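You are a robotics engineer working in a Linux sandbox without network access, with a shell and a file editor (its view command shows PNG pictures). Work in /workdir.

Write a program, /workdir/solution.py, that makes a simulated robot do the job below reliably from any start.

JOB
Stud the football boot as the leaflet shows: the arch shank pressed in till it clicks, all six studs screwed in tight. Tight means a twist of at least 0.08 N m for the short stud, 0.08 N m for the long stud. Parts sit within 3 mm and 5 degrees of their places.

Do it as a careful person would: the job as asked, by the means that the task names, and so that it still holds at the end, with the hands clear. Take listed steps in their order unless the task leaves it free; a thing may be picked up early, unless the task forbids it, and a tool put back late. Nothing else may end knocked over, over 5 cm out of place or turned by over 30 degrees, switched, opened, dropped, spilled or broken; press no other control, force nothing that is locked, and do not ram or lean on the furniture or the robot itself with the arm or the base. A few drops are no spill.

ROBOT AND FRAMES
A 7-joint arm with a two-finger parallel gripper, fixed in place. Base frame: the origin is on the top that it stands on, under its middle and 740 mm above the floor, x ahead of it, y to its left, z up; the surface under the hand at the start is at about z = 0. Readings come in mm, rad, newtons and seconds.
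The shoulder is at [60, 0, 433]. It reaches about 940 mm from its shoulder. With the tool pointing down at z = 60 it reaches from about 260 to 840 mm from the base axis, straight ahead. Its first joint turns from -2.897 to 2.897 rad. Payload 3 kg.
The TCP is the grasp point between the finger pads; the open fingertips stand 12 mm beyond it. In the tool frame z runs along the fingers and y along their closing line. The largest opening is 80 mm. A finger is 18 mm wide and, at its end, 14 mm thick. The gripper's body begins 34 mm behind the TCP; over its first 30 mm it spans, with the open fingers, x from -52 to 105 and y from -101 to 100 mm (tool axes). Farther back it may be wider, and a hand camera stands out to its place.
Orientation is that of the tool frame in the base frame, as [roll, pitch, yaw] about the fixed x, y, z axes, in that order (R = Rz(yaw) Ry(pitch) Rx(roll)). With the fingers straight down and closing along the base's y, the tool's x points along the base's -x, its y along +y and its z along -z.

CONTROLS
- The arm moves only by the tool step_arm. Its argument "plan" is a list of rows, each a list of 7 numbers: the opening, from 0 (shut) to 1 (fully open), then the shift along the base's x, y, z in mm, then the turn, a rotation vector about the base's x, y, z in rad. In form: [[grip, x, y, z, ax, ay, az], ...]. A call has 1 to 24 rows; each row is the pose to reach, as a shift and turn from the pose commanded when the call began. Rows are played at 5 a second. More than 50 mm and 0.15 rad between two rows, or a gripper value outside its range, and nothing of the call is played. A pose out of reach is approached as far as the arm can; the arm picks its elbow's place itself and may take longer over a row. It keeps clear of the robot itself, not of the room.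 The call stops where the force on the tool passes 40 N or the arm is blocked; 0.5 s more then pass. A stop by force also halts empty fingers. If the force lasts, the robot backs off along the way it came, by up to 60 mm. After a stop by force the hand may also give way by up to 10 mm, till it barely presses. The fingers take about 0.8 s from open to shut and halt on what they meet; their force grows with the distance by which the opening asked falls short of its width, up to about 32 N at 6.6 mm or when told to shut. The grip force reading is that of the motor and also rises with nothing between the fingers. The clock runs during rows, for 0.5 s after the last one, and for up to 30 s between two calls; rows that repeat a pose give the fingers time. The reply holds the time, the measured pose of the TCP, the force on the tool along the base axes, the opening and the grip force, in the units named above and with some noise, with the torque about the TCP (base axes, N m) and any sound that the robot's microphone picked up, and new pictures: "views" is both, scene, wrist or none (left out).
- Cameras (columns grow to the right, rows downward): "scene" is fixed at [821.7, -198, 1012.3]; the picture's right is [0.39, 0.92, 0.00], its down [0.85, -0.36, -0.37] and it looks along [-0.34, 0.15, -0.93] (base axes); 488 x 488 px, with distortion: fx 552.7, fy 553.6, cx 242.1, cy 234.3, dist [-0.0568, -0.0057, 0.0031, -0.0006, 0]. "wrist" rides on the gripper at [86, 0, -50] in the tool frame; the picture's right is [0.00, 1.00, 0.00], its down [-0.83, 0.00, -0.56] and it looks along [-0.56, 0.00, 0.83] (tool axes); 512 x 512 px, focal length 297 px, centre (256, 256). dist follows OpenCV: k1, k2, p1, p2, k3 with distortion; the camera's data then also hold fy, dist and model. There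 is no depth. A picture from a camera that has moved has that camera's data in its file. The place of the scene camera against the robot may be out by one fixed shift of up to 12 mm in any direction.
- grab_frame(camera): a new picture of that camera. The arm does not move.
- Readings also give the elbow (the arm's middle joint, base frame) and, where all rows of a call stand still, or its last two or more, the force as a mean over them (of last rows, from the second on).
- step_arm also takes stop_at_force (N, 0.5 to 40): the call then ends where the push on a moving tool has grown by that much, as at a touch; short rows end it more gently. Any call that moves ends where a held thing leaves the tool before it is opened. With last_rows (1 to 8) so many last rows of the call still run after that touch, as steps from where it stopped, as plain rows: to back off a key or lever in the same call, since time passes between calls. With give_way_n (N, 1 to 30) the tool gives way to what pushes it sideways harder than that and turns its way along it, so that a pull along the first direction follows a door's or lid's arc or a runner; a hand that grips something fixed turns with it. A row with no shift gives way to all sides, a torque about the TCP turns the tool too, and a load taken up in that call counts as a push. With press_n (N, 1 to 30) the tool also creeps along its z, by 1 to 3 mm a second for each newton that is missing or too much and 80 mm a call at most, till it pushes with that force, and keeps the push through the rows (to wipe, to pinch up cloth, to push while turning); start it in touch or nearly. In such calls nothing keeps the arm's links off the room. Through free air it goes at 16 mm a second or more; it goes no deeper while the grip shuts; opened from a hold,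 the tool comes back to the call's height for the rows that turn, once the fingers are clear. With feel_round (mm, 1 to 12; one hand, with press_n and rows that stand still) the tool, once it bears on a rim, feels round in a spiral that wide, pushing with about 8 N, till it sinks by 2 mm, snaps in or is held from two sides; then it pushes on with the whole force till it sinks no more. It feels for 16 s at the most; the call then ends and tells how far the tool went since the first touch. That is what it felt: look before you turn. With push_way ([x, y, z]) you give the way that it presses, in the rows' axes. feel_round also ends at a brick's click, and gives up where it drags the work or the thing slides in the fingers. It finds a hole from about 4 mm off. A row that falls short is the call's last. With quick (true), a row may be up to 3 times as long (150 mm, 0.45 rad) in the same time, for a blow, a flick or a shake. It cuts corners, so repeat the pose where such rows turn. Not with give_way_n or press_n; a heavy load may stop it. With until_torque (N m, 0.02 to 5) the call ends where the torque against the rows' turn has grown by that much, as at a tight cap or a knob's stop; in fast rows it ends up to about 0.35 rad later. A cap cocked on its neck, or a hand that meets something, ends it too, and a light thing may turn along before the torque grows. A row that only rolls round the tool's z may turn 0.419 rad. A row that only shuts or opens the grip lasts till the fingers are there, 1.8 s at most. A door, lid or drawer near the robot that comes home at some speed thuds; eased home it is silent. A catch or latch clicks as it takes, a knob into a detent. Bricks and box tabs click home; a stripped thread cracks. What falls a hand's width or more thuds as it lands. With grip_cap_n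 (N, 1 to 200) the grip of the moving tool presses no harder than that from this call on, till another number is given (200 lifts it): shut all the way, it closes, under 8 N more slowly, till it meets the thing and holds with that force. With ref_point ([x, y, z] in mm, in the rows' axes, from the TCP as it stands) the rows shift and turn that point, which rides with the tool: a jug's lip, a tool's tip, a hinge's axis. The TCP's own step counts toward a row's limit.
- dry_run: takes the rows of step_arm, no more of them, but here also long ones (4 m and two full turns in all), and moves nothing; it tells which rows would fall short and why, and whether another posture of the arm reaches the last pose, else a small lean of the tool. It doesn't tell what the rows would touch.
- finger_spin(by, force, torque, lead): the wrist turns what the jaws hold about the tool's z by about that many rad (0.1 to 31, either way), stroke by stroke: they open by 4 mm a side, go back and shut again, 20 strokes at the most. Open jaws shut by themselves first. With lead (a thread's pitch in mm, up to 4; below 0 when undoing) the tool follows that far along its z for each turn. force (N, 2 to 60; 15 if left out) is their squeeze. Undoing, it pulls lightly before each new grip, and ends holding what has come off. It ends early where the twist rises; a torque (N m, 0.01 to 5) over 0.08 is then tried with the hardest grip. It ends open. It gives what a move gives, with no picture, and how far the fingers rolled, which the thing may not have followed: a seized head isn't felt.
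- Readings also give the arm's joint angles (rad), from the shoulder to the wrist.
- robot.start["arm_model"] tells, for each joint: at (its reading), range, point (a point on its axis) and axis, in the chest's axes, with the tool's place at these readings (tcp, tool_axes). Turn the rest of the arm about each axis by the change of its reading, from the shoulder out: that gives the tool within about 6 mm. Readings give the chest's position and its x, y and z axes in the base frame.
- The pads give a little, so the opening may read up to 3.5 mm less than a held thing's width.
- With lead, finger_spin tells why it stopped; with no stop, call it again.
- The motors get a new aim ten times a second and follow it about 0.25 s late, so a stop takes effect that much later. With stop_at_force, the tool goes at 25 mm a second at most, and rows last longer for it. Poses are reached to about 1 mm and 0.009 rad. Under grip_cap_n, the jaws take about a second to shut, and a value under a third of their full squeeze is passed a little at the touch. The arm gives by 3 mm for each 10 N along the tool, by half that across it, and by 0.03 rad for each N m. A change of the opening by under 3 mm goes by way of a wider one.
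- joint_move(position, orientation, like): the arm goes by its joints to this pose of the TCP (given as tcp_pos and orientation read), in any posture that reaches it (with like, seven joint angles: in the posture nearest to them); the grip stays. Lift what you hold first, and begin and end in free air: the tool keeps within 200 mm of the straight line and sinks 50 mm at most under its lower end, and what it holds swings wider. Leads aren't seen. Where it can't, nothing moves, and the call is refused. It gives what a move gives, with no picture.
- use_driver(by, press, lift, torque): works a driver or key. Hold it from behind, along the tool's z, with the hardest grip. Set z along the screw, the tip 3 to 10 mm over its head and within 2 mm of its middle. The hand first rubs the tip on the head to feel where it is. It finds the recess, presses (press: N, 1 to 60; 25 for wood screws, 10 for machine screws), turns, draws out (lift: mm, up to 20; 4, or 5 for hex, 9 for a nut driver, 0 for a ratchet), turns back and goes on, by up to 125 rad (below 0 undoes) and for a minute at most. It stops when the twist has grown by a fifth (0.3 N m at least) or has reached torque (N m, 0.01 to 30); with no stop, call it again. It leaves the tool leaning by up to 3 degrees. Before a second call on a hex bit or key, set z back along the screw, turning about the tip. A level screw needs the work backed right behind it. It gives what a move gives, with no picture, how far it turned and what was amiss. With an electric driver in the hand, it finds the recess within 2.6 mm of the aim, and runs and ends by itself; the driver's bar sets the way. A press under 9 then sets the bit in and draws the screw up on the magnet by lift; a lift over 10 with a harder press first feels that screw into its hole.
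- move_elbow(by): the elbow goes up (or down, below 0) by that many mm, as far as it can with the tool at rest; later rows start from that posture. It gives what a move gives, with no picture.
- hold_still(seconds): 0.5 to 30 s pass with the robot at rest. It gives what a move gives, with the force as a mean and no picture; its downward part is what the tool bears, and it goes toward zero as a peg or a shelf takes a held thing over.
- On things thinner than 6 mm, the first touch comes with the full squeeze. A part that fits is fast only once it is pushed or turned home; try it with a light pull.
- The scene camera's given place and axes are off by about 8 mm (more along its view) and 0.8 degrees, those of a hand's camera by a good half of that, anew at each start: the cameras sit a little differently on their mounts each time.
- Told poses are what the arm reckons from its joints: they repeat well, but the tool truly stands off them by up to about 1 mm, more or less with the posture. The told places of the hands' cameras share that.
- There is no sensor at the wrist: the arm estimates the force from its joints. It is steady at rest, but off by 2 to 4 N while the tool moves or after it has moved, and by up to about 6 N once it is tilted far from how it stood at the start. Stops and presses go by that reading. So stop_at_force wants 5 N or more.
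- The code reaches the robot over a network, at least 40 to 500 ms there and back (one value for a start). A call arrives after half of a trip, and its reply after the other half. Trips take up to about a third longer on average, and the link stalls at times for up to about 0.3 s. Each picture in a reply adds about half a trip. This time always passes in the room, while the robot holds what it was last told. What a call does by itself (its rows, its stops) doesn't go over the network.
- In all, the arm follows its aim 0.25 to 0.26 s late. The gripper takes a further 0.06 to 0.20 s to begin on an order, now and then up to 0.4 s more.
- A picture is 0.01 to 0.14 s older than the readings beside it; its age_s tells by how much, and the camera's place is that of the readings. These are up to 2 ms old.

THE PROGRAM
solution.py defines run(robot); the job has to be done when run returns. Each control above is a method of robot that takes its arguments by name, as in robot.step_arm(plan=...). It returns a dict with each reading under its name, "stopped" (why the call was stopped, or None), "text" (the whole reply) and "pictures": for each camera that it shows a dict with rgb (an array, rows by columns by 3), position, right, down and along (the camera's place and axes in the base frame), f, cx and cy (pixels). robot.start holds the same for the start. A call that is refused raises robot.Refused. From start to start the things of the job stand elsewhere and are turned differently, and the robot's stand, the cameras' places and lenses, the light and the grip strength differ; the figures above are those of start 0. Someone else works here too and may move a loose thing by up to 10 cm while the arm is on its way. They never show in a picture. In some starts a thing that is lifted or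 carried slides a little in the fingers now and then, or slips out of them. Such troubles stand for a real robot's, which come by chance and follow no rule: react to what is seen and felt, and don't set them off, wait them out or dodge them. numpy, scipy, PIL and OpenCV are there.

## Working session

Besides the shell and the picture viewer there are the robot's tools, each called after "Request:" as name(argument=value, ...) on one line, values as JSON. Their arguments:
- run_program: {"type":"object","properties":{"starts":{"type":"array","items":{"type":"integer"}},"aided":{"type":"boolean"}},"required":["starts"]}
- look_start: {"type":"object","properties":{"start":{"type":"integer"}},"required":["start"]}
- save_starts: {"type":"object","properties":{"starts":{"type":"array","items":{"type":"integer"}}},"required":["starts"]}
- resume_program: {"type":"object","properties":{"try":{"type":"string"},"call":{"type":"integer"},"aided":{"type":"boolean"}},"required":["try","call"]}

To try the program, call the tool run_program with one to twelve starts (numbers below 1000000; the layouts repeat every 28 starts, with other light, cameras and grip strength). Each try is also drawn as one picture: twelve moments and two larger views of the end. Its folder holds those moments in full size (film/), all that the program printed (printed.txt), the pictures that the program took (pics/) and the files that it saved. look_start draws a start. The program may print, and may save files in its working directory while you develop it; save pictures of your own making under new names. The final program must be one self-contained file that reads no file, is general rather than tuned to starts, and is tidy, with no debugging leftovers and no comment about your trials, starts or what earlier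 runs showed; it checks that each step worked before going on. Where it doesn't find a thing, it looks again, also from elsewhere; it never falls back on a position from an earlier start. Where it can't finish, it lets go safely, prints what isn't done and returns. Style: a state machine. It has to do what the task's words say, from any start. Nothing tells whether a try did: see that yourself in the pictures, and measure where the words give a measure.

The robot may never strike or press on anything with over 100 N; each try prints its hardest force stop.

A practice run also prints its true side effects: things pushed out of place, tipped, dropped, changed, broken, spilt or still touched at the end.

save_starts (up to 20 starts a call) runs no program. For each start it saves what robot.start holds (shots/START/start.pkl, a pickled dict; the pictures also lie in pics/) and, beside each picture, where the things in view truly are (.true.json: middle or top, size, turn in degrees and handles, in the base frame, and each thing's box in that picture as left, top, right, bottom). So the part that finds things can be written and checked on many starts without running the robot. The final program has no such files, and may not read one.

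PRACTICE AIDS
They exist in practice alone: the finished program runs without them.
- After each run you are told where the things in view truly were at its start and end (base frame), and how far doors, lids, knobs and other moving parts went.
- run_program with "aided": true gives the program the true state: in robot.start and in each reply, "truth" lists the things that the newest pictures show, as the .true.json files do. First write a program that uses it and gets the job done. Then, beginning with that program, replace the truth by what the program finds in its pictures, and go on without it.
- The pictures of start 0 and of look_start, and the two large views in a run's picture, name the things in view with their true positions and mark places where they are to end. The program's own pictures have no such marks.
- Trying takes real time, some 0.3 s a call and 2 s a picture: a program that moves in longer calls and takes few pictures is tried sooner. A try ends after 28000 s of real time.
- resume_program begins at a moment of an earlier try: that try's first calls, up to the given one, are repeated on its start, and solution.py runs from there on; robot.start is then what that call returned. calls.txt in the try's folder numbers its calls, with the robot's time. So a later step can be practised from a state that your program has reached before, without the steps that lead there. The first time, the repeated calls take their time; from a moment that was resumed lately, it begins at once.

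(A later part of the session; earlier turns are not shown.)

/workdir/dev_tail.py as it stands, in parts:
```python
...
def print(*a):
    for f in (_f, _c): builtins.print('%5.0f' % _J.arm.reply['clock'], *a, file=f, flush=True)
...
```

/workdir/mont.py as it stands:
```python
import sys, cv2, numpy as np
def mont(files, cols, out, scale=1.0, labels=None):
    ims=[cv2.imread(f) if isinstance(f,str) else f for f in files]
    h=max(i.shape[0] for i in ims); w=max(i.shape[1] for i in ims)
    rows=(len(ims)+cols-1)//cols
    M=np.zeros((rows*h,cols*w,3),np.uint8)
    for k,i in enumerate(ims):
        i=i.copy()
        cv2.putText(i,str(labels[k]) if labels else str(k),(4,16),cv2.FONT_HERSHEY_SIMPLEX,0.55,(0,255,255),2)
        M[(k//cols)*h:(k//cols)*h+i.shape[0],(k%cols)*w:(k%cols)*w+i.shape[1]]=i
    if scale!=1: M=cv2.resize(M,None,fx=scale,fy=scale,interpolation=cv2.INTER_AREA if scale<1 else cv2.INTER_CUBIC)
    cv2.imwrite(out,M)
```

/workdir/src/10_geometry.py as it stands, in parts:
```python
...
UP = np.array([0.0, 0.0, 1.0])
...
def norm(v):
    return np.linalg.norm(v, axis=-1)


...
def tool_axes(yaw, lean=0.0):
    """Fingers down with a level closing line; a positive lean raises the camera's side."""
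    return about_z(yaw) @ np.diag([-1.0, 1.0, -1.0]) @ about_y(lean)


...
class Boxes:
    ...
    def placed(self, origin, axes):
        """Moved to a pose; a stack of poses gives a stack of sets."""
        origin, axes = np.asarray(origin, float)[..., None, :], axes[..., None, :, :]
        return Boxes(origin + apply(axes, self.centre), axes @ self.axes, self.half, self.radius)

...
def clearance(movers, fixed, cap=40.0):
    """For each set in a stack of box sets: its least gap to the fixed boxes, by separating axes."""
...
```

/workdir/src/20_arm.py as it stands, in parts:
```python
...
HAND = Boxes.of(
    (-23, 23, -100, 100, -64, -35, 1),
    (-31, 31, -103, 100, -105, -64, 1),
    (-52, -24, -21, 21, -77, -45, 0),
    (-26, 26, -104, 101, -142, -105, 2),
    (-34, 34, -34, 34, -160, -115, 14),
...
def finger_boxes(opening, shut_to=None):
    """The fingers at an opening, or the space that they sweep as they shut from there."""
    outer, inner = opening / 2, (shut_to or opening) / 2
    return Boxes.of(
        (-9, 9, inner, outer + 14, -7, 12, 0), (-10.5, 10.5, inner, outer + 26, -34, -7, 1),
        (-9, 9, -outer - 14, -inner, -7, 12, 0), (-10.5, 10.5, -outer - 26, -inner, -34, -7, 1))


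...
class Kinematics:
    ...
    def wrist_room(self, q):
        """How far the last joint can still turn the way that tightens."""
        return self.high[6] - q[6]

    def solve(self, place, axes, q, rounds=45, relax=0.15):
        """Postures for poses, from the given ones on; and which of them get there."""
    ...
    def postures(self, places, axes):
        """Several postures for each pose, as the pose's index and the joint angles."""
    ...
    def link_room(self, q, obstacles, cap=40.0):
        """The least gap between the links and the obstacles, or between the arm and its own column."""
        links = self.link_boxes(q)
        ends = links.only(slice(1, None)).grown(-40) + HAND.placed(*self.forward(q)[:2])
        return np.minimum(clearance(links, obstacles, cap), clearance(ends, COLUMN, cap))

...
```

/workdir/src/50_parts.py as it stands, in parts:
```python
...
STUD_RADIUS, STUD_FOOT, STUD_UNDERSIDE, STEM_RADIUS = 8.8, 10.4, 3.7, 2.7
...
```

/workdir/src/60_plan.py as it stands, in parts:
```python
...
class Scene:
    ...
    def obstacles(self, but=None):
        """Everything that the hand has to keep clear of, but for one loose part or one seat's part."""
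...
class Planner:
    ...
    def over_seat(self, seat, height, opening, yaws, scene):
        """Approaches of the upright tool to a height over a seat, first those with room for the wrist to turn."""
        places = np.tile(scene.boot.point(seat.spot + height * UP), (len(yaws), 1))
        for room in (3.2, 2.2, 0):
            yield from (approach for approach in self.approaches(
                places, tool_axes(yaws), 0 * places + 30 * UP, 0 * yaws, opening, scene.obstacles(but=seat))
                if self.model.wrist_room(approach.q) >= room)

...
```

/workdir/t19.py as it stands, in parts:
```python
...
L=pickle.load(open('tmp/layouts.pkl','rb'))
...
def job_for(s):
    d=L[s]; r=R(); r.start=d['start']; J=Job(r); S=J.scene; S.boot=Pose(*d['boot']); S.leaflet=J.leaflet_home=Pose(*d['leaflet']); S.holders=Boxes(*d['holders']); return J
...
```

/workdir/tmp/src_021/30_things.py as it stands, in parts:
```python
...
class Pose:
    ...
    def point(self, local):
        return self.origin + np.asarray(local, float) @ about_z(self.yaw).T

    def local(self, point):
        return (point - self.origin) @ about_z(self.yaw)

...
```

```bash
cd /workdir && cat src/40_camera.py src/50_parts.py src/55_survey.py
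```

```text
# --------------------------------------------------------------------------------------------------
# Seeing: pictures, the boot and the camera's mount
# --------------------------------------------------------------------------------------------------

class Picture:
    """A camera's picture. Its mount is the shared correction of the told camera pose."""

    def __init__(self, data, mount, fingers=None):
        self.rgb = data["rgb"].astype(np.float32)
        self.told_eye = np.array(data["position"], float)
        self.told_axes = np.array([data["right"], data["down"], data["along"]], float).T
        self.focal, self.centre = data["f"], np.array([data["cx"], data["cy"]]) - 0.5
        self.mount = mount
        self.unhidden = np.pad(np.ones(np.array(self.rgb.shape[:2]) - 4, np.uint8), 2)
        if fingers is not None:
            self.unhidden[-40:] = 0
            for corners in self.project(fingers.corners()):
                cv2.fillConvexPoly(self.unhidden, cv2.convexHull(corners.astype(np.int32)), 0)

    @property
    def eye(self):
        return self.told_eye + self.told_axes @ self.mount[:3]

    @property
    def axes(self):
        return self.told_axes @ turn(self.mount[3:])

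    def project(self, points):
        seen = (points - self.eye) @ self.axes
        return self.centre + self.focal * seen[..., :2] / np.maximum(seen[..., 2:], 1e-3)

    def on_level(self, pixels, height):
        """Where the rays through these pixels meet a level plane."""
        flat = (np.asarray(pixels, float) - self.centre) / self.focal
        rays = np.concatenate([flat, np.ones_like(flat[..., :1])], -1) @ self.axes.T
        return self.eye + rays * (height - self.eye[2]) / np.minimum(rays[..., 2:], -1e-3)

    def shows(self, points, blockers=None):
        shown = self.sample(points, self.unhidden) > 0
        if blockers is not None:
            shown[shown] = ~blockers.hide(self.eye, points[shown])
        return shown

    def sample(self, points, image=None):
        return sample(self.rgb if image is None else image, self.project(points))


def sample(image, pixels):
    """An image's values at any array of pixel coordinates."""
    flat = np.clip(pixels, -10, 2000).reshape(-1, 2).astype(np.float32)
    grid = np.resize(flat, (len(flat) // 1000 + 1, 1000, 2))
    values = cv2.remap(image, grid, None, cv2.INTER_LINEAR, borderMode=cv2.BORDER_REPLICATE)
    return values.reshape(-1, *image.shape[2:])[:len(flat)].reshape(pixels.shape[:-1] + image.shape[2:])


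def level_grid(centre, reach, step):
    """A level square or rectangle of points, laid out like an image."""
    xs, ys = (np.arange(-r, r + step / 2, step) for r in np.broadcast_to(reach, 2))
    return centre + np.stack(np.broadcast_arrays(xs[None], ys[:, None], 0.0), -1)


def disc(radius):
    size = 2 * int(radius) + 1
    return cv2.getStructuringElement(cv2.MORPH_ELLIPSE, (size, size))


def blur(image, sigma):
    return cv2.GaussianBlur(image, (0, 0), sigma)


def match_sole(picture, centre, reach, step, yaws):
    """The pose at which the sole's pattern (pale, with slot and rings) fits best, and how well."""
    grid = level_grid(centre, reach + 115, step)
    blue = blur(picture.sample(grid)[..., 2], 0.6)
    shown = picture.shows(grid).astype(np.float32)
    flat = level_grid(np.zeros(3), 115, 0.5)
    outline = np.round((SOLE_OUTLINE + 115) * 2).astype(np.int32)
    sole = cv2.fillPoly(np.zeros(flat.shape[:2], np.float32), [outline], 1.0)
    dark = (np.abs(flat - SLOT)[..., :2] < SLOT_HALF).all(-1) | (norm(flat[..., None, :] - SOCKETS).min(-1) < 6.5)
    pattern = blur(np.dstack([cv2.dilate(sole, disc(8)), np.where(dark, 0.15, 0.65 + 0.35 * sole)]), step * 1.6)
    window = level_grid(np.zeros(3), step * (115 // step), step)
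    best = (-1.0, None)
    for yaw in yaws:
        weight, shade = sample(pattern.astype(np.float32), ((window @ about_z(yaw))[..., :2] + 115) * 2).transpose(2, 0, 1)
        weight = weight / weight.sum()
        shade = shade - np.sum(weight * shade)
        mean, power, seen = (cv2.filter2D(image, -1, weight) for image in (blue, blue * blue, shown))
        spread = np.sqrt((np.maximum(power - mean * mean, 0) + 25) * np.sum(weight * shade * shade))
        fit = cv2.filter2D(blue, -1, weight * shade) / spread * (seen > 0.9)
        at = np.unravel_index(fit.argmax(), fit.shape)
        if fit[at] > best[0]:
            best = (fit[at], Pose(grid[at], yaw))
    return best


def find_boot(picture):
    """The boot's pose as one picture shows it, or None."""
    centre = picture.on_level(picture.centre, SOLE_HEIGHT)
    _, boot = match_sole(picture, centre, 450, 4.0, np.radians(np.arange(0, 360, 6)))
    fit, boot = match_sole(picture, boot.origin, 10, 1.5, boot.yaw + np.radians(np.arange(-6, 7, 1.5)))
    return boot if fit > 0.68 else None


def ring_pixel(picture, guess, reach):
    """The pixel of the middle of a socket's ring that lies within reach of a guess, or None."""
    step = 0.25
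    grid = level_grid(guess, RING_RADIUS + reach + 3, step)
    if not picture.shows(grid[::8, ::8]).all():
        return None
    blue = picture.sample(grid)[..., 2]
    pale = cv2.morphologyEx(blur(blue, 3), cv2.MORPH_CLOSE, disc(8 / step))
    for share in (0.62, 0.75, 0.87):
        dark = (blue < share * pale).astype(np.uint8)
        for outline in cv2.findContours(dark, cv2.RETR_EXTERNAL, cv2.CHAIN_APPROX_NONE)[0]:
            moments = cv2.moments(outline)
            if abs(np.sqrt(moments["m00"] / np.pi) * step - RING_RADIUS) < 0.8:
                middle = np.array([moments["m10"], moments["m01"]]) / moments["m00"]
                if norm(outline[:, 0] - middle).std() * step < 0.35:
                    return picture.project(grid[0, 0] + step * np.append(middle, 0))
    return None


def calibrate(pictures, boot, mount):
    """Fit the boot's pose and the camera's mount (in place) to the sockets; also counts the sightings."""
    for reach in (11, 4):
        sightings = [(picture, socket, ring_pixel(picture, boot.point(socket), reach))
                     for picture in pictures for socket in SOCKETS]
        sightings = [s for s in sightings if s[2] is not None]

        def misses(values):
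            mount[:] = values[4:]
            pose = Pose(values[:3], values[3])
            seen = [picture.project(pose.point(socket)) - pixel for picture, socket, pixel in sightings]
            return np.concatenate(seen + [mount / [20, 20, 20, 0.04, 0.04, 0.04], [(values[2] - SOLE_HEIGHT) / 5]])

        fit = least_squares(misses, np.concatenate([boot.origin, [boot.yaw], mount]), loss="soft_l1", f_scale=0.4,
                            x_scale=[1, 1, 1, 0.01, 1, 1, 1, 0.004, 0.004, 0.004])
        left = norm(misses(fit.x)[:-7].reshape(-1, 2))
        boot = Pose(fit.x[:3], fit.x[3])
    return boot, int(np.sum(left < 0.8))


def find_leaflet(pictures, boot):
    """The pose behind the boot at which the leaflet's print fits the pictures best, or None."""
    sheet = level_grid(np.array([0, 135, 0]), (202.5, 127.5), 15)[::-1].reshape(-1, 3) @ LEAFLET_TILT.T
    shades = [blur(picture.rgb.mean(-1), 3.5) for picture in pictures]

    def centred(values, weight):
        return (values - (values * weight).sum(-1, keepdims=True) / (weight.sum(-1, keepdims=True) + 1)) * weight

    def score(trials):
        points = boot.point(trials[:, None] * [1, 1, 0] + apply(about_z(trials[:, 2])[:, None], sheet) - SOLE_HEIGHT * UP)
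        agreement, total = 0, 300
        for picture, shade in zip(pictures, shades):
            shown = picture.shows(points)
            seen, drawn = centred(picture.sample(points, shade), shown), centred(LEAFLET_PRINT.ravel(), shown)
            count = shown.sum(-1) * (shown.sum(-1) > 80)
            agreement, total = agreement - count * (unit(seen) * unit(drawn)).sum(-1), total + count
        return agreement / total

    trials = combinations(np.arange(-180, 181, 20.0), np.arange(90, 261, 15.0), np.radians(np.arange(-30, 31, 6)))
    (x, y, yaw), fit = climb(score, np.stack(trials, -1), [10, 8, 0.05])
    return Pose(boot.point([x, y, 0]) * [1, 1, 0], boot.yaw + yaw) if fit > 0.35 else None


# --------------------------------------------------------------------------------------------------
# The loose parts: their shapes, finding them on the bench and measuring how they lie
# --------------------------------------------------------------------------------------------------

class Mesh:
    """Short edges of a solid: where two faces meet, how plainly that shows, and the area beside them."""

    def __init__(self, rings, creases):
        """From closed outlines stacked along z, the first and last of them shrunk to a point."""
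        rings = np.array(rings, float)
        around, along = np.roll(rings, -1, 1) - rings, np.diff(rings, axis=0)
        normal, nothing = unit(np.cross(around[1:] + around[:-1], along)), np.zeros(along.shape[:2])
        sets = [((rings + around / 2)[1:-1], around[1:-1], np.stack([normal[:-1], normal[1:]], -2),
                 nothing[1:] + np.array(creases)[:, None], nothing[1:])]
        for share in (1 / 6, 1 / 2, 5 / 6):
            area = norm(np.cross(around[:-1] * (1 - share) + around[1:] * share, along / 3))
            sets.append((rings[:-1] + share * along, along / 3, np.stack([normal, np.roll(normal, 1, 1)], -2),
                         nothing, area))
        self.middle, self.span, self.faces, self.crease, self.area = (
            np.concatenate([array.reshape(-1, *array.shape[2:]) for array in arrays]) for arrays in zip(*sets))


@dataclass(eq=False)
class Kind:
    """A kind of part. Its z axis points up once it is fitted, and its origin is where it is gripped."""
    name: str
    mesh: Mesh
    body: Boxes
    rests: np.ndarray       # the tilts at which it can lie
    colour: np.ndarray      # how its colour differs from the bench's
    least_fit: float        # the score from which it counts as seen
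    upright_bonus: float    # by how much a tilted fit has to beat the upright one
    foot: float             # how far it reaches below its origin
    home: float             # how deep its foot goes into the sole
    deepest_grip: float     # how near to the TCP its origin may be held
    play: float             # the most that it moves sideways in its seat
    pitch: float = 0.0

    @property
    def top(self):
        return self.mesh.middle[:, 2].max()

    def depth(self, axes):
        """How far it reaches below its origin when it is turned like this."""
        return -np.min(self.mesh.middle @ axes[2])

    def tint(self, shade):
        """How much of its colour there is in a shade, which is the logarithm of a colour over the bench's."""
        return np.clip(shade @ self.colour, 0, 1)


STUD_RADIUS, STUD_FOOT, STUD_UNDERSIDE, STEM_RADIUS = 8.8, 10.4, 3.7, 2.7


def stud_kind(name, crown, crown_rest, colour, **traits):
    """A stud from the (radius, height, crease) of its crown's circles, and the tilt at which it lies on that."""
    angles = np.radians(np.arange(0, 360, 15))
    profile = [(0, -STUD_FOOT, 0), (STEM_RADIUS, -STUD_FOOT, 1), (STEM_RADIUS, -STUD_UNDERSIDE, 0.5),
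               (STUD_RADIUS, -STUD_UNDERSIDE, 1), (STUD_RADIUS, 4.2, 0.2), *crown]
    rings = [np.stack([r * np.cos(angles), r * np.sin(angles), h + 0 * angles], -1) for r, h, _ in profile]
    return Kind(name, Mesh(rings, [crease for _, _, crease in profile[1:-1]]),
                Boxes.of((-2, 2, -2, 2, -3, crown[-1][1] - 7, 7)), np.radians([0, 180, 90, crown_rest, 42]),
                np.array(colour, np.float32), foot=STUD_FOOT, home=6.5, deepest_grip=6.0, play=1.0, **traits)


def shank_kind():
    angles = np.radians([15, 45, 75])
    quarter = np.concatenate([[[26, 1.2]], [20, 2.5] + 6 * np.stack([np.cos(angles), np.sin(angles)], -1),
                              [[x, 8.5] for x in (18, 14, 10, 6, 2)]])
    half = np.concatenate([quarter, quarter[::-1] * [-1, 1]])
    outline = np.pad(np.concatenate([half, -half]), ((0, 0), (0, 1)))
    rings = [0 * outline - 6 * UP, outline - 6 * UP, outline + 6 * UP, 0 * outline + 6 * UP]
    return Kind("arch shank", Mesh(rings, [0.3, 0.3]), Boxes.of((-26, 26, -8.5, 8.5, -6, 6, 0)), np.radians([0, 90]),
                np.array([-0.8, -0.8, 0], np.float32), least_fit=250, upright_bonus=4,
                foot=6.0, home=4.0, deepest_grip=11.0, play=3.0)


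SHANK = shank_kind()
SHORT_STUD = stud_kind("short stud", [(8.2, 4.3, 0), (6.9, 7.2, 0), (5.4, 8.4, 0), (0, 9.2, 0)], 107, [1.2, -1.2, 0],
                       least_fit=60, upright_bonus=26, pitch=0.8)
LONG_STUD = stud_kind("long stud", [(8.3, 4.3, 0), (5.8, 11.7, 1), (3.5, 12.3, 0), (0, 12.5, 0)], 113, [-5, 0, 5],
                      least_fit=25, upright_bonus=4, pitch=1.0)


@dataclass(eq=False)
class Part:
    kind: Kind
    centre: np.ndarray
    axes: np.ndarray
    fit: float = 0.0

    @property
    def boxes(self):
        return self.kind.body.placed(self.centre, self.axes)


def lying(yaw, tilt):
    """The axes of a part that is rolled about its x axis and then turned."""
    return about_z(yaw) @ turn([tilt, 0, 0])


def bench_colour(levels):
    """The commonest logarithmic colour among some, leaving out the dark and the reddish ones."""
    levels = levels[levels[:, 0] - levels[:, 1] < np.percentile(levels[:, 0] - levels[:, 1], 20) + 0.2]
    return np.median(levels[levels[:, 0] > np.percentile(levels[:, 0], 80) - 0.5], 0)


class Evidence:
    """A picture's edges and tints at one scale (in mm at a place), for scoring a part's poses."""

    def __init__(self, picture, kind, place, scale):
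        self.picture, self.kind = picture, kind
        sigma = max(scale * picture.focal / norm(place - picture.eye), 0.7)
        level = blur(np.log(picture.rgb + 12), sigma)
        down, right = (sigma * slope for slope in np.gradient(level, axis=(0, 1)))
        shown = picture.unhidden.astype(np.float32)
        self.edges = np.dstack([(right * right).mean(-1), (right * down).mean(-1), (down * down).mean(-1), shown])
        shade = level - bench_colour(picture.sample(level_grid(place, 40 if kind is SHANK else 24, 2), level).reshape(-1, 3))
        self.tint = (kind.tint(shade) - 0.5) * shown
        if kind is LONG_STUD:
            self.tint = np.minimum(self.tint, np.maximum(shade[..., 0] + 0.9, 0))

    def slopes(self, centres, middle, span):
        """How strong the picture's edges are across and along some short lines, and how long these look."""
        picture = self.picture
        way = picture.project(centres[0] + middle + span / 2) - picture.project(centres[0] + middle - span / 2)
        u, v = unit(way).T
        uu, uv, vv, shown = np.moveaxis(picture.sample(centres[:, None] + middle, self.edges), -1, 0)
        across = np.maximum(uu * v * v - 2 * uv * u * v + vv * u * u, 0)
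        strengths = np.log1p(np.sqrt([across, np.maximum(uu + vv - across, 0)]) / 0.015)
        return *(strengths * shown), shown * norm(way) * norm(picture.eye - centres[0]) / picture.focal

    def score(self, centres, axes):
        """For each centre: the outline, knurling and colour that the picture bears out, less what it does not."""
        kind, mesh = self.kind, self.kind.mesh
        to_eye = unit((self.picture.eye - centres.mean(0)) @ axes - mesh.middle)
        facing = np.sum(mesh.faces * to_eye[:, None], -1)
        height, middle, span = mesh.middle[:, 2], mesh.middle @ axes.T, mesh.span @ axes.T
        stem = (norm(mesh.middle[:, :2]) < STEM_RADIUS + 0.01) & (height < 0) & (kind is not SHANK)
        passing = mesh.middle + to_eye * (-STUD_UNDERSIDE - height[:, None]) / np.maximum(to_eye[:, 2:], 1e-3)
        seen = ~(stem & (to_eye[:, 2] > 0) & (norm(passing[:, :2]) < STUD_RADIUS))
        weight = seen * np.where(facing.min(1) > 0, mesh.crease, facing.max(1) > 0)
        area = seen * mesh.area * np.maximum(facing[:, 0], 0)

        across, along, length = self.slopes(centres, middle[weight > 0], span[weight > 0])
        score = (across - 0.7 * along - 0.35) * length @ weight[weight > 0]
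        knurled = (area > 0) & (facing[:, 0] > 0.4) & (np.abs(height) < 4) & (np.abs(mesh.faces[:, 0, 2]) < 0.1)
        if kind is not SHANK:
            across, along, _ = self.slopes(centres, middle[knurled], span[knurled])
            score += 0.5 * (across - along) @ area[knurled]
        if kind is SHORT_STUD:
            plain = (area > 0) & (facing[:, 0] > 0.5) & ~knurled & ~stem & (np.abs(height - 4.25) > 0.3)
            across, along, _ = self.slopes(centres, middle[plain], span[plain])
            score += (0.1 - 0.2 * np.maximum(across, along)) @ area[plain]
        if kind is LONG_STUD:
            skyward = (2 * facing[:, :1] * mesh.faces[:, 0] - to_eye) @ axes[2]
            area = area * np.clip(0.5 + 3 * skyward, 0, 1)
        tint = self.picture.sample(centres[:, None] + middle[area > 0], self.tint)
        on_stem = np.maximum(tint, 0) * (-3 if kind is SHORT_STUD else 1)
        return score + 0.6 * np.where(stem[area > 0], on_stem, tint) @ area[area > 0]


def score_poses(evidence, centres, angles, axes_at):
    """Mean scores over the pictures, for centres and turns that are given by one angle each."""
    scores = np.zeros(len(centres))
    for angle in np.unique(angles):
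        scores[angles == angle] = np.mean([e.score(centres[angles == angle], axes_at(angle)) for e in evidence], 0)
    return scores


def fit_part(kind, pictures, guess, floors=(0.0,)):
    """The best fit to the pictures for each way in which the part can rest near a guess, the best first."""
    coarse, fine = ([Evidence(picture, kind, guess, scale) for picture in pictures] for scale in (0.9, 0.3))
    fits, shifts = [], np.arange(-12, 12.1, 1.5)
    for tilt in kind.rests:
        def score(trials, evidence=fine):
            return score_poses(evidence, trials[:, :3], trials[:, 3], lambda yaw: lying(yaw, tilt))

        turning = kind is SHANK or np.sin(tilt) > 0.1
        yaws = np.radians(np.arange(0, 180, 8) if kind is SHANK else np.arange(0, 360, 20) if turning else [0])
        heights = np.array(floors) + kind.depth(lying(0, tilt))
        trials = np.stack(combinations(guess[0] + shifts, guess[1] + shifts, heights, yaws), -1)
        best, fit = climb(score, trials[np.argsort(-score(trials, coarse))[:200]], [0.8, 0.8, 0, 0.12 * turning])
        fits.append(Part(kind, best[:3], lying(best[3], tilt), fit + kind.upright_bonus * (tilt == 0)))
    return sorted(fits, key=lambda part: -part.fit)


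def refit_part(part, picture):
    """The part as one more picture shows it, allowing for a small shift."""
    evidence = Evidence(picture, part.kind, part.centre, 0.3)
    shifts = np.arange(-5, 5.1, 0.5)
    centre, fit = climb(lambda centres: evidence.score(centres, part.axes) - 0.5 * norm(centres - part.centre) ** 2,
                        part.centre + np.stack(combinations(shifts, shifts, [0]), -1), [0.25, 0.25, 0], rounds=2)
    return Part(part.kind, centre, part.axes, fit)


class BenchMap:
    """Several pictures merged into one view of the bench from above, in the boot's axes."""
    STEP = 1.5

    def __init__(self, pictures, boot, blockers):
        middle, reach = (BENCH_HIGH + BENCH_LOW) / 2, (BENCH_HIGH - BENCH_LOW) / 2 - 12
        self.boot = boot
        self.grid = boot.point(level_grid(np.append(middle, 12 - boot.origin[2]), reach, self.STEP))
        layers = np.ma.stack([self.layer(picture, blockers) for picture in pictures])
        merged = np.dstack([np.ma.median(layers[..., channel], 0).filled(0) for channel in range(4)])
        self.shade, self.contrast = merged[..., :3], merged[..., 3]

    def layer(self, picture, blockers):
        """One picture's shades and fine contrast, masked where it does not show the bench."""
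        shown = picture.shows(self.grid, blockers)
        level = np.log(picture.sample(self.grid) + 12)
        filled = np.where(shown[..., None], level, np.median(level[shown], 0) if shown.any() else 0)
        bench = cv2.medianBlur((filled[::3, ::3] * 45).astype(np.uint8), 33).astype(np.float32) / 45
        shade = level - cv2.resize(bench, shown.shape[::-1])
        grey = shade.mean(-1)
        contrast = blur(np.abs(blur(grey, 0.7) - blur(grey, 3)) * shown, 3)
        return np.ma.array(np.dstack([shade, contrast]), mask=np.dstack([~shown] * 4))

    def patches(self, mask, thinnest):
        """The rectangles round a mask's patches, as (centre, axes, length, width)."""
        mask = cv2.morphologyEx(mask.astype(np.uint8), cv2.MORPH_CLOSE, disc(3))
        mask = cv2.morphologyEx(mask, cv2.MORPH_OPEN, disc(thinnest / 2 / self.STEP))
        for outline in cv2.findContours(mask, cv2.RETR_EXTERNAL, cv2.CHAIN_APPROX_NONE)[0]:
            middle, sides, angle = cv2.minAreaRect(outline)
            axes = about_z(self.boot.yaw + np.radians(angle + 90 * (sides[1] > sides[0])))
            yield sample(self.grid, np.array(middle)), axes, (max(sides) + 1) * self.STEP, (min(sides) + 1) * self.STEP

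    def holders(self):
        """Boxes round the wooden stud holders."""
        red, green, blue = np.moveaxis(self.shade, -1, 0)
        wood = (red - blue > 0.3) & (red - green < 0.6)
        return sum((Boxes.of((-length / 2, length / 2, -width / 2, width / 2, 0, HOLDER_HEIGHT, 0))
                    .placed(centre * [1, 1, 0], axes) for centre, axes, length, width in self.patches(wood, 26)),
                   Boxes.of())

    def parts(self, fixtures):
        """What may be parts, the likeliest first; a fit below zero means that it is doubtful."""
        apart = np.array([fixtures.distance(row * [1, 1, 0] + 3 * UP).min(-1) for row in self.grid])
        red = self.shade[..., 0] - self.shade[..., 1] > 0.6
        found = [Part(SHORT_STUD, centre, np.eye(3), 14 - abs(length - 18))
                 for centre, _, length, _ in self.patches(red, 7) if length < 45]
        dark = (self.shade[..., 0] < -0.55) & ~red & (apart > 3)
        found += [Part(SHANK, centre, axes, 11 - abs(length - 53) - abs(width - 18))
                  for centre, axes, length, width in self.patches(dark, 9) if 25 < length < 90 and width < 45]
        silver = blur(LONG_STUD.tint(self.shade) * (self.shade[..., 0] > -0.7), 2) * self.contrast * (apart > 5)
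        for row, column in np.argwhere((silver == cv2.dilate(silver, disc(10))) & (silver > 0.015)):
            spot = self.grid[row, column]
            on_other = any(part.fit > 0 and part.kind is not LONG_STUD and part.boxes.distance(spot).min() < 7
                           for part in found)
            found.append(Part(LONG_STUD, spot, np.eye(3), 200 * (silver[row, column] * (not on_other) - 0.034)))
        return sorted(found, key=lambda part: -part.fit)
```

```bash
cd /workdir && cat t19.py t18.py t17.py rep.sh ed.py; ls runs | tail -30; ls tmp/groups | wc -l; df -h . | tail -1
```

```text
# offline pick planning on all layouts
from dev import *
from t8 import KIND
L=pickle.load(open('tmp/layouts.pkl','rb'))
class R: Refused=Exception
def job_for(s):
    d=L[s]; r=R(); r.start=d['start']; J=Job(r); S=J.scene; S.boot=Pose(*d['boot']); S.leaflet=J.leaflet_home=Pose(*d['leaflet']); S.holders=Boxes(*d['holders']); return J
def part_of(t,yaw=None):
    k=KIND[t['name']]; a=lying(np.radians(t['yaw']) if yaw is None else yaw,np.radians(t['tilt'] if t['tilt']>8 else 0))
    c=np.array(t['centre'],float); c[2]=k.depth(a)+(7 if c[2]>15 else 0); return Part(k,c,a,100)
def routed(J,q,op):
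    J.arm.reply=dict(J.arm.reply,gripper_width=op)
    try: return J.arm.route(q,J.scene.obstacles())
    except NoWay: return None
def plan(J,part):
    J.part=part; t0=time.time(); pre=''
    for picks in (J.planner.picks,J.planner.sweeps):
      for n,k in enumerate(islice(picks(part,J.scene),6)):
        ap=k.approach; r=routed(J,ap.q,k.opening)
        if not r: print("   noway",picks.__name__,k.opening,ap.q,ap.cost.round(2),J.arm.model.room(ap.q[None],k.opening,J.scene.obstacles())); continue
        g=clearance(HAND.placed(ap.place[None],ap.axes[None]),J.scene.obstacles(but=part))[0]
        lean=np.degrees(np.arcsin(ap.axes[2,0]))
        if k.lay_lean is None and abs(lean)<20 and g>5 and not n and abs(k.hold.upright_lean)<0.4: return ''
        return 'lean %.0f %s off %s w%d op%d gap %.0f try%d legs%d %.0fs'%(lean,'ins %.0f'%np.degrees(k.hold.upright_lean) if k.lay_lean is None else 'LAY %.0f'%np.degrees(k.lay_lean),k.hold.part.centre.round(1),k.hold.width,k.opening,g,n,len(r),time.time()-t0)
      if picks==J.planner.picks:
        if J.leaflet_is_in_the_way():
            by=min(J.leaflet_play(),24)
            ap=next((a for a in islice(J.planner.pushes(J.scene,part.centre,by),6) if routed(J,a.q,0)),None)
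            lf=J.scene.leaflet; a=lf.local(ap.place)[0]; d=np.sign(a)*(212 if abs(a)>60 else 3000); th=by/(a+d)
            J.scene.leaflet=Pose(lf.point([93*th,d*th,0]),lf.yaw+th); return 'PUSH %.0f %s %.0fs -> '%(by,lf.local(ap.place).round(),time.time()-t0)+plan(J,part)
    return 'NONE %.0fs'%(time.time()-t0)
if __name__=='__main__':
  for s in ([112+int(a) for a in sys.argv[2:]] or list(L))[int(sys.argv[1])::2]:
    J=job_for(s); parts=[part_of(t) for t in L[s]['parts'][:7]]
    for p in sorted(parts,key=lambda p:list(KIND.values()).index(p.kind)):
        J.scene.loose=parts; r=plan(J,p)
        if r: print(s%28,p.kind.name[:2],'t%.0f'%np.degrees(np.arccos(p.axes[2,2].clip(-1,1))),J.scene.boot.local(p.centre)[:2].round(),'r%.0f'%norm(p.centre),r,flush=True)
        parts=[o for o in parts if o is not p]; seat=J.scene.open_seats(p.kind)[0]; seat.filled=seat.done=True
from crops import *
from t8 import overlay,tilt,KIND
def groups(kind,pat='*'):
    for f in sorted(glob.glob('tmp/groups/%s.pkl'%pat)):
        for g in pickle.load(open(f,'rb')):
            if kind in g['kind']:
                g['P']=[Picture(p,g['mount'],finger_boxes(w).grown(4).placed(o,R)) for p,w,o,R in g.pop('pics')]
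                g['k']=KIND[g['kind']]; g['floors']=(0,7) if g['truth'] and g['truth']['centre'][2]>14 else (0,)
                yield g
def middle(p): return p.centre+p.axes[:,2]*{SHANK:0,SHORT_STUD:-0.6,LONG_STUD:1.0}[p.kind]
if __name__=='__main__':
  ims=[];lab=[];S=[];E=[]
  for g in groups(sys.argv[1]):
    t=g['truth']; Ps=g['P'][:int(sys.argv[2])]
    if len(Ps)<2: continue
    F=fit_part(g['k'],Ps,g['guess'],g['floors']); p=F[0]; txt=' '.join('%.0f:%.0f'%(tilt(p),p.fit) for p in F)
    if not t: S.append(round(p.fit)); continue
    e=middle(p)-t['centre']; ok=abs(tilt(p)-t['tilt'])<10 and norm(e)<2.5
    if ok: E.append([*e,p.fit,p.fit-F[1].fit])
    if not ok or t['tilt']>5:
        print(g['run'],'t',t['tilt'],'OK ' if ok else 'BAD',e.round(1),txt)
        for P in Ps: ims.append(overlay(P,p,32 if g['k'] is SHANK else 16,130)); lab.append('%s t%d'%(g['run'][-3:],t['tilt']))
  E=np.array(E); print(len(E),'ok; err sd',E[:,:3].std(0),'max',np.abs(E[:,:3]).max(0),'fit',np.percentile(E[:,3],[0,5,50]),'margin',np.percentile(E[:,4],[0,5,20,50])); print('absent',sorted(S)[::-1][:8])
  if ims: mont(ims,9,'tmp/%s.png'%sys.argv[1],1,lab)
# cache close-up groups (cropped) for fit evaluation
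from dev import *
import os
KIND={'arch shank':SHANK,'short stud':SHORT_STUD,'long stud':LONG_STUD}
os.makedirs('tmp/groups',exist_ok=True)
for f in sorted(glob.glob(sys.argv[1]+'/log.pkl')):
    name='tmp/groups/'+f.split('/')[1]+'.pkl'
    if os.path.exists(name): continue
    D=pickle.load(open(f,'rb')); G=[]; last=None
    for l in D['log']:
        if l['name'] in ('close','look','look_closely') and l['truth'] is not None:
            key=tuple(l['guess'][1])
            if key!=last: G.append([])
            G[-1].append(l); last=key
        else: last=None
    out=[]
    for g in G:
        kind,c,_=g[0]['guess']
        ts=[min([t for t in l['truth'] if t['name']==kind],key=lambda t:norm((t['centre']-c)[:2]),default=None) for l in g]
        ts=[t if t and norm((t['centre']-c)[:2])<16 else None for t in ts]
        if any(ts) and (not all(ts) or max(norm(np.array(t['centre'])-ts[0]['centre']) for t in ts)>1.5): continue
        out.append(dict(run=f.split('/')[1],kind=kind,guess=c,truth=ts[0],mount=D['mount'],boot=D['boot'],pics=[(l['pic'],l['w'],l['p'],l['R']) for l in g]))
    pickle.dump(out,open(name,'wb'))
#!/bin/bash
# compact report of a run: ./rep.sh 024
for d in /workdir/runs/$1_start*; do echo "== ${d##*start} (L$(( ${d##*start} % 28 )))  $(grep -h 'tight after' $d/notes.txt | awk '{printf "%s ",$4}') $(grep -h 'END done' $d/notes.txt | cut -c11-)"; grep -v "HEARD.*snap\|true hold\|Not done\|  pick\|found \|survey [0-9]\|  in \[\|tight after\|pressed, clicks 1\|END done" $d/notes.txt | sed 's/; the commanded pose.*//; s/stopped in //; s/the force on the tool/F/; s/(the readings.*//' | cut -c1-170 | head -${2:-12}; done
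def sub(path, old, new, count=1):
    path='/workdir/'+path if not path.startswith('/') else path
    s=open(path).read(); assert old in s, (path, old[:80]); open(path,'w').write(s.replace(old,new,count))
def between(path, a, b, new):
    path='/workdir/'+path
    s=open(path).read(); i=s.index(a); j=s.index(b,i) if b else len(s); open(path,'w').write(s[:i]+new+s[j:])
022_start148
022_start149
022_start150
022_start151
022_start152
023_start148
024_start153
024_start154
024_start155
024_start156
024_start157
024_start158
024_start159
024_start160
024_start161
024_start162
024_start163
024_start164
025_start165
025_start166
025_start167
025_start168
025_start169
025_start170
025_start171
025_start174
025_start175
025_start176
025_start178
025_start184
30
/dev/vda        252G  8.1G   74G  10% /
```

```bash
cd /workdir && export OMP_NUM_THREADS=1 && cat dev.py | head -30; cat > t25.py <<'E'
# heel screw approaches for all layouts
from t19 import *
for s in L:
    J=job_for(s); S=J.scene; out=[]
    for seat in S.seats[:5]: seat.filled=seat.done=True
    for seat in S.seats[5:]:
        seat.filled=True
        aps=list(islice(J.planner.over_seat(seat,15,2*STUD_RADIUS+9,S.boot.yaw+seat.stroke_starts,S),3))
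        out.append(' '.join('%d:%.1f/%.1f'%(a.index,J.arm.model.wrist_room(a.q),a.cost) for a in aps) or 'NONE')
        seat.done=True
    print(s%28,S.boot.origin.round(),round(np.degrees(S.boot.yaw)),out)
E
python3 t25.py
```

```text
import pickle, glob, time, sys
from mont import mont
for f in sorted(glob.glob('/workdir/src/*.py')): exec(compile(open(f).read(), f, 'exec'))
np.set_printoptions(precision=2, suppress=True, linewidth=170)
def load(path):
    D=pickle.load(open(path,'rb')); D['boot']=Pose(*D['boot'])
    for l in D['log']:
        l['P']=Picture(l['pic'],D['mount'],finger_boxes(l['w']).grown(4).placed(l['p'],l['R'])); del l['pic']
    return D
def true_leaflet(D):
    t=[t for t in D['truth'] if t['name']=='leaflet'][0]
    yaw=np.radians(t['yaw']); return Pose(np.array(t['centre'])*[1,1,0]+about_z(yaw)@[0,-93,0],yaw)
def tri(obs):
    A=np.zeros((3,3));b=np.zeros(3)
    for P,uv in obs:
        d=unit(P.axes@np.r_[(np.array(uv)-P.centre)/P.focal,1]); M=np.eye(3)-np.outer(d,d);A+=M;b+=M@P.eye
    return np.linalg.solve(A,b)
0 [490.  34. 128.] 0 ['1:5.3/1.2 1:5.3/1.2 1:5.2/1.2', '0:3.5/1.2 0:3.5/1.2 0:3.3/1.3']
1 [440. 286. 128.] 0 ['1:4.7/0.9 1:4.8/0.9 1:4.9/0.9', '0:3.3/1.1 1:5.5/1.6 0:2.9/0.9']
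2 [ 231. -392.  128.] 315 ['0:3.3/1.0 1:5.6/1.3 0:3.1/0.9', '0:4.1/1.0 0:4.0/1.0 0:4.2/1.0']
3 [386. -18. 128.] 225 ['1:3.2/0.7 1:3.4/0.7 1:3.4/0.7', '1:4.1/1.1 1:4.2/1.1 1:4.0/1.2']
4 [ 478. -145.  128.] 315 ['1:4.8/0.8 1:4.9/0.8 1:4.7/0.8', '0:3.2/1.0 0:3.4/1.0 0:3.4/1.1']
5 [490. 235. 128.] 0 ['1:4.9/0.7 1:4.9/0.7 1:4.7/0.8', '0:3.3/0.8 0:3.3/0.9 0:3.5/1.0']
6 [180. 513. 128.] 45 ['1:4.9/0.9 1:4.9/0.9 1:5.0/0.9', '0:3.2/0.9 0:3.4/1.1 1:5.5/1.8']
7 [491. 134. 129.] 0 ['1:5.0/0.9 1:4.9/0.9 1:5.1/0.9', '0:3.3/1.0 0:3.4/1.0 0:3.5/1.1']
8 [ 440. -114.  129.] 0 ['NONE', '0:3.9/1.4 0:3.8/1.4 0:4.3/1.5']
9 [ 478. -145.  129.] 315 ['1:4.8/0.8 1:4.9/0.8 1:4.7/0.8', '0:3.2/1.0 0:3.4/1.1 0:3.4/1.1']
10 [ 135. -491.  128.] 270 ['1:5.3/0.6 1:5.2/0.6 1:5.1/0.6', '0:3.6/0.7 0:3.5/0.8 0:3.7/0.8']
11 [440. 285. 129.] 0 ['1:4.7/0.8 1:4.8/0.8 1:4.6/0.8', '0:3.3/1.0 1:5.5/1.5 0:2.8/0.8']
12 [390. 236. 129.] 0 ['1:4.6/1.0 1:4.5/1.0 1:4.7/1.0', '0:3.2/1.4 0:3.2/1.4 0:3.3/1.5']
13 [440. 186. 128.] 0 ['1:4.8/1.0 1:4.9/1.0 1:4.7/1.0', '0:3.2/1.2 0:3.4/1.3 0:3.4/1.3']
14 [389. 236. 127.] 0 ['1:4.6/1.0 1:4.5/1.0 1:4.7/1.1', '0:3.2/1.4 0:3.2/1.4 0:3.3/1.5']
15 [386.  53. 127.] 225 ['1:3.3/0.6 1:3.4/0.7 0:5.5/1.2', '1:3.9/0.9 1:4.0/0.9 1:3.8/0.9']
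16 [181. 441. 130.] 45 ['1:4.8/1.1 1:4.9/1.1 1:4.7/1.1', '0:3.3/1.2 0:3.3/1.3 0:3.5/1.5']
17 [440. 185. 128.] 0 ['1:4.8/1.0 1:4.7/1.1 1:4.9/1.1', '0:3.2/1.2 0:3.4/1.3 0:3.4/1.3']
18 [489. 284. 128.] 0 ['1:4.8/0.8 1:4.9/0.8 1:4.9/0.8', '0:3.2/0.9 0:3.3/0.9 1:5.5/1.7']
19 [490.  34. 128.] 0 ['1:5.3/1.2 1:5.3/1.3 1:5.2/1.3', '0:3.5/1.3 0:3.5/1.3 0:3.3/1.3']
20 [ 259. -286.  128.] 180 ['1:3.4/0.5 1:3.2/0.5 1:3.5/0.5', '1:4.3/1.0 1:4.3/1.0 1:4.5/1.0']
21 [441. 285. 128.] 0 ['1:4.7/0.8 1:4.8/0.8 1:4.6/0.8', '0:3.3/1.0 1:5.5/1.5 0:2.8/0.8']
22 [439. 286. 128.] 0 ['1:4.7/0.8 1:4.8/0.8 1:4.9/0.9', '0:3.3/1.1 1:5.5/1.6 0:2.9/0.9']
23 [ 372. -322.  128.] 315 ['1:5.4/1.1 1:5.3/1.1 0:2.6/0.8', '0:3.8/1.1 0:3.6/1.1 0:3.9/1.1']
24 [393. 300. 128.] 45 ['1:5.4/1.3 1:5.3/1.3 0:2.4/0.8', '0:3.6/1.2 0:3.7/1.2 0:3.5/1.2']
25 [216. 406. 129.] 45 ['1:4.9/1.0 1:4.8/1.0 1:5.0/1.0', '0:3.2/1.2 0:3.4/1.3 0:3.4/1.3']
26 [490.  34. 128.] 0 ['1:5.3/1.3 1:5.3/1.3 1:5.2/1.3', '0:3.5/1.3 0:3.5/1.3 0:3.3/1.3']
27 [491. 235. 128.] 0 ['1:4.9/0.8 1:4.9/0.8 1:4.7/0.8', '0:3.3/0.8 0:3.3/0.9 0:3.5/1.0']
```

```bash
cd /workdir && export OMP_NUM_THREADS=1 && cat > t26.py <<'E'
from t19 import *
J=job_for(120); S=J.scene
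for seat in S.seats[:5]: seat.filled=seat.done=True
seat=S.seats[5]; seat.filled=True
print(np.degrees(seat.stroke_starts), S.boot.local(S.leaflet.origin), np.degrees(S.leaflet.yaw-S.boot.yaw))
ob=S.obstacles(but=seat)
for d in range(-60,61,15):
  for y in seat.stroke_starts+S.boot.yaw+np.radians(d):
    pl=S.boot.point(seat.spot+15*UP)[None]; ax=tool_axes(np.array([y]))
    i,q=J.arm.model.postures(pl,ax)
    print(d,round(np.degrees(y)),'hand',clearance(HAND.placed(pl,ax),ob),'fing',clearance(finger_boxes(26.6).placed(pl,ax),ob),len(q),J.arm.model.link_room(q,ob) if len(q) else '', q[:1])
print(J.arm.model.low,J.arm.model.high)
E
python3 t26.py
```

```text
[ 27.58 207.58] [  15.09  182.32 -128.5 ] -0.7560294488803352
-60 -32 hand [40.] fing [3.] 9 [36.43 29.28 40.   40.   34.41 40.   30.3  24.33 40.  ] [[-0.79  0.19  0.29  2.9  -0.74  0.08  0.8 ]]
-60 148 hand [40.] fing [3.] 9 [36.43 29.3  40.   40.   35.03 40.   30.3  24.41 40.  ] [[-0.79  0.19  0.29  2.9  -0.74  0.08 -2.34]]
-45 -17 hand [40.] fing [3.] 9 [36.43 29.28 40.   40.   34.02 40.   30.3  24.39 40.  ] [[-0.79  0.19  0.29  2.9  -0.74  0.08  0.54]]
-45 163 hand [40.] fing [3.] 6 [36.43 29.3  40.   35.03 30.3  24.41] [[-0.79  0.19  0.29  2.9  -0.74  0.08 -2.6 ]]
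-30 -2 hand [40.] fing [3.] 9 [36.43 29.3  40.   40.   35.03 40.   30.3  24.41 40.  ] [[-0.79  0.19  0.29  2.9  -0.74  0.08  0.28]]
-30 178 hand [40.] fing [3.] 8 [ 35.43  29.3  -11.15  35.03 -12.76  29.67  24.41 -10.  ] [[-0.81  0.19  0.31  2.9  -0.76  0.08 -2.85]]
-15 13 hand [40.] fing [3.] 9 [36.43 29.3  40.   40.   35.03 40.   30.3  24.41 40.  ] [[-0.79  0.19  0.29  2.9  -0.74  0.08  0.02]]
-15 193 hand [40.] fing [3.] 9 [33.41 29.3  40.   34.25 34.09 40.   27.94 24.41 40.  ] [[-0.84  0.2   0.33  2.89 -0.79  0.09 -3.09]]
0 28 hand [40.] fing [3.] 9 [36.43 29.3  40.   40.   35.03 40.   30.3  24.41 40.  ] [[-0.79  0.19  0.29  2.9  -0.74  0.08 -0.24]]
0 208 hand [40.] fing [3.] 9 [25.14 25.14 40.   40.   25.16 40.   25.13 24.41 40.  ] [[-1.06  0.23  0.51  2.87 -0.96  0.13 -3.22]]
15 43 hand [40.] fing [0.2] 9 [36.43 29.3  40.   40.   35.03 40.   30.3  24.41 40.  ] [[-0.79  0.19  0.29  2.9  -0.74  0.08 -0.5 ]]
15 223 hand [40.] fing [0.2] 9 [40.   23.67 40.   40.   23.64 40.   40.   23.74 40.  ] [[ 0.25  0.2  -0.34  2.89  0.79  0.09  1.53]]
30 58 hand [37.19] fing [0.22] 9 [36.43 29.3  40.   40.   35.03 40.   30.3  24.41 40.  ] [[-0.79  0.19  0.29  2.9  -0.74  0.08 -0.77]]
30 238 hand [37.19] fing [0.22] 8 [40.   33.62 40.   40.   33.47 40.   33.85 40.  ] [[ 0.21  0.19 -0.31  2.9   0.76  0.08  1.29]]
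45 73 hand [37.33] fing [0.28] 9 [36.43 29.3  40.   40.   35.03 40.   30.3  24.41 40.  ] [[-0.79  0.19  0.29  2.9  -0.74  0.08 -1.03]]
45 253 hand [37.33] fing [0.28] 6 [40. 40. 40. 40. 40. 40.] [[-0.61  0.18  0.16  2.92 -0.54  0.06  1.96]]
60 88 hand [35.93] fing [1.36] 9 [36.43 29.3  40.   40.   35.03 40.   30.3  24.41 40.  ] [[-0.79  0.19  0.29  2.9  -0.74  0.08 -1.29]]
60 268 hand [35.93] fing [1.36] 9 [40. 40. 40. 40. 40. 40. 40. 40. 40.] [[-0.61  0.18  0.16  2.92 -0.54  0.06  1.7 ]]
[-2.82 -1.69 -2.82  0.14 -2.82 -0.54 -3.61] [2.82 1.69 2.82 2.92 2.82 2.4  2.04]
```

```bash
cd /workdir && export OMP_NUM_THREADS=1 && cat > t26.py <<'E'
from t19 import *
J=job_for(120); S=J.scene; M=J.arm.model
print(np.array(L[120]['start']['arm_model']['range']))
for seat in S.seats[:5]: seat.filled=seat.done=True
seat=S.seats[5]; seat.filled=True
ob=S.obstacles(but=seat)
for y in seat.stroke_starts+S.boot.yaw:
    pl=S.boot.point(seat.spot+15*UP)[None]; ax=tool_axes(np.array([y]))
    i,q=M.postures(pl,ax)
    for up in (15,30):
      for r in (12,30):
        o,g=M.solve(pl+up*UP,ax,q,rounds=r,relax=0)
        print(up,r,g.astype(int),norm(o-q),M.link_room(o,ob).round())
    print(q);print(o)
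E
python3 t26.py; grep -h "spin" runs/02[23]_start148/detail.txt | tail -8
```

```text
[[-2.86  2.86]
 [-1.73  1.73]
 [-2.86  2.86]
 [ 0.1   3.04]
 [-2.86  2.86]
 [-0.58  3.12]
 [-3.65  2.08]]
15 12 [1 1 1 1 1 1 1 1 1] [0.54 0.44 0.44 0.45 0.52 0.4  0.45 0.4  0.52] [36. 36. 40. 40. 36. 40. 36. 32. 40.]
15 30 [1 1 1 1 1 1 1 1 1] [0.54 0.44 0.44 0.45 0.52 0.4  0.45 0.4  0.52] [36. 36. 40. 40. 36. 40. 36. 32. 40.]
30 12 [1 1 1 1 1 1 1 1 1] [1.41 1.25 1.25 1.28 1.38 1.04 1.27 1.04 1.38] [26. 26. 40. 40. 26. 40. 26. 26. 40.]
30 30 [1 1 1 1 1 1 1 1 1] [1.41 1.25 1.25 1.28 1.38 1.04 1.27 1.04 1.38] [26. 26. 40. 40. 26. 40. 26. 26. 40.]
[[-0.79  0.19  0.29  2.9  -0.74  0.08 -0.24]
 [-0.92  0.21  0.39  2.88 -0.85  0.1  -0.16]
 [ 0.32  0.21 -0.39  2.88  0.86  0.1  -1.4 ]
 [ 0.3   0.2  -0.38  2.88  0.84  0.1  -1.39]
 [-0.81  0.19  0.31  2.89 -0.76  0.09 -0.23]
 [ 0.5   0.23 -0.55  2.86  1.    0.14 -1.5 ]
 [-0.9   0.2   0.38  2.88 -0.84  0.1  -0.17]
 [-1.1   0.23  0.55  2.86 -1.    0.14 -0.05]
 [ 0.22  0.19 -0.31  2.89  0.76  0.09 -1.33]]
[[-1.79  0.18  1.27  2.92 -0.79  0.24 -0.23]
 [-1.79  0.18  1.27  2.92 -0.79  0.24 -0.23]
 [ 1.19  0.18 -1.27  2.92  0.79  0.24 -1.33]
 [ 1.19  0.18 -1.27  2.92  0.79  0.24 -1.33]
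 [-1.79  0.18  1.27  2.92 -0.79  0.24 -0.23]
 [ 1.19  0.18 -1.27  2.92  0.79  0.24 -1.33]
 [-1.79  0.18  1.27  2.92 -0.79  0.24 -0.23]
 [-1.79  0.18  1.27  2.92 -0.79  0.24 -0.23]
 [ 1.19  0.18 -1.27  2.92  0.79  0.24 -1.33]]
15 12 [1 1 1 1 1 1 1 1 1] [0.41 0.41 0.41 0.41 0.41 0.4  0.41 0.4  0.41] [34. 34. 40. 40. 34. 40. 34. 32. 40.]
15 30 [1 1 1 1 1 1 1 1 1] [0.41 0.41 0.41 0.41 0.41 0.4  0.41 0.4  0.41] [34. 34. 40. 40. 34. 40. 34. 32. 40.]
30 12 [1 1 1 1 1 1 1 1 1] [1.09 1.09 1.07 1.07 1.09 1.04 1.09 1.04 1.07] [26. 26. 40. 40. 26. 40. 26. 26. 40.]
30 30 [1 1 1 1 1 1 1 1 1] [1.09 1.09 1.07 1.07 1.09 1.04 1.09 1.04 1.07] [26. 26. 40. 40. 26. 40. 26. 26. 40.]
[[-1.06  0.23  0.51  2.87 -0.96  0.13 -3.22]
 [-1.06  0.23  0.51  2.87 -0.96  0.13 -3.22]
 [ 0.48  0.23 -0.52  2.86  0.98  0.14  1.65]
 [ 0.48  0.23 -0.52  2.86  0.98  0.14  1.65]
 [-1.06  0.23  0.51  2.87 -0.96  0.13 -3.22]
 [ 0.5   0.23 -0.55  2.86  1.    0.14  1.64]
 [-1.06  0.23  0.51  2.87 -0.97  0.13 -3.22]
 [-1.1   0.23  0.55  2.86 -1.    0.14 -3.2 ]
 [ 0.48  0.23 -0.52  2.86  0.98  0.14  1.65]]
[[-1.79  0.18  1.27  2.92 -0.79  0.24 -3.37]
 [-1.79  0.18  1.27  2.92 -0.79  0.24 -3.37]
 [ 1.19  0.18 -1.27  2.92  0.79  0.24  1.81]
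 [ 1.19  0.18 -1.27  2.92  0.79  0.24  1.81]
 [-1.79  0.18  1.27  2.92 -0.79  0.24 -3.37]
 [ 1.19  0.18 -1.27  2.92  0.79  0.24  1.81]
 [-1.79  0.18  1.27  2.92 -0.79  0.24 -3.37]
 [-1.79  0.18  1.27  2.92 -0.79  0.24 -3.37]
 [ 1.19  0.18 -1.27  2.92  0.79  0.24  1.81]]
  293    spin 19.0 0.115 (19.007, False) 7 [26.7 26.9 17.4] [-1.6, -0.5, 1.1] None
```

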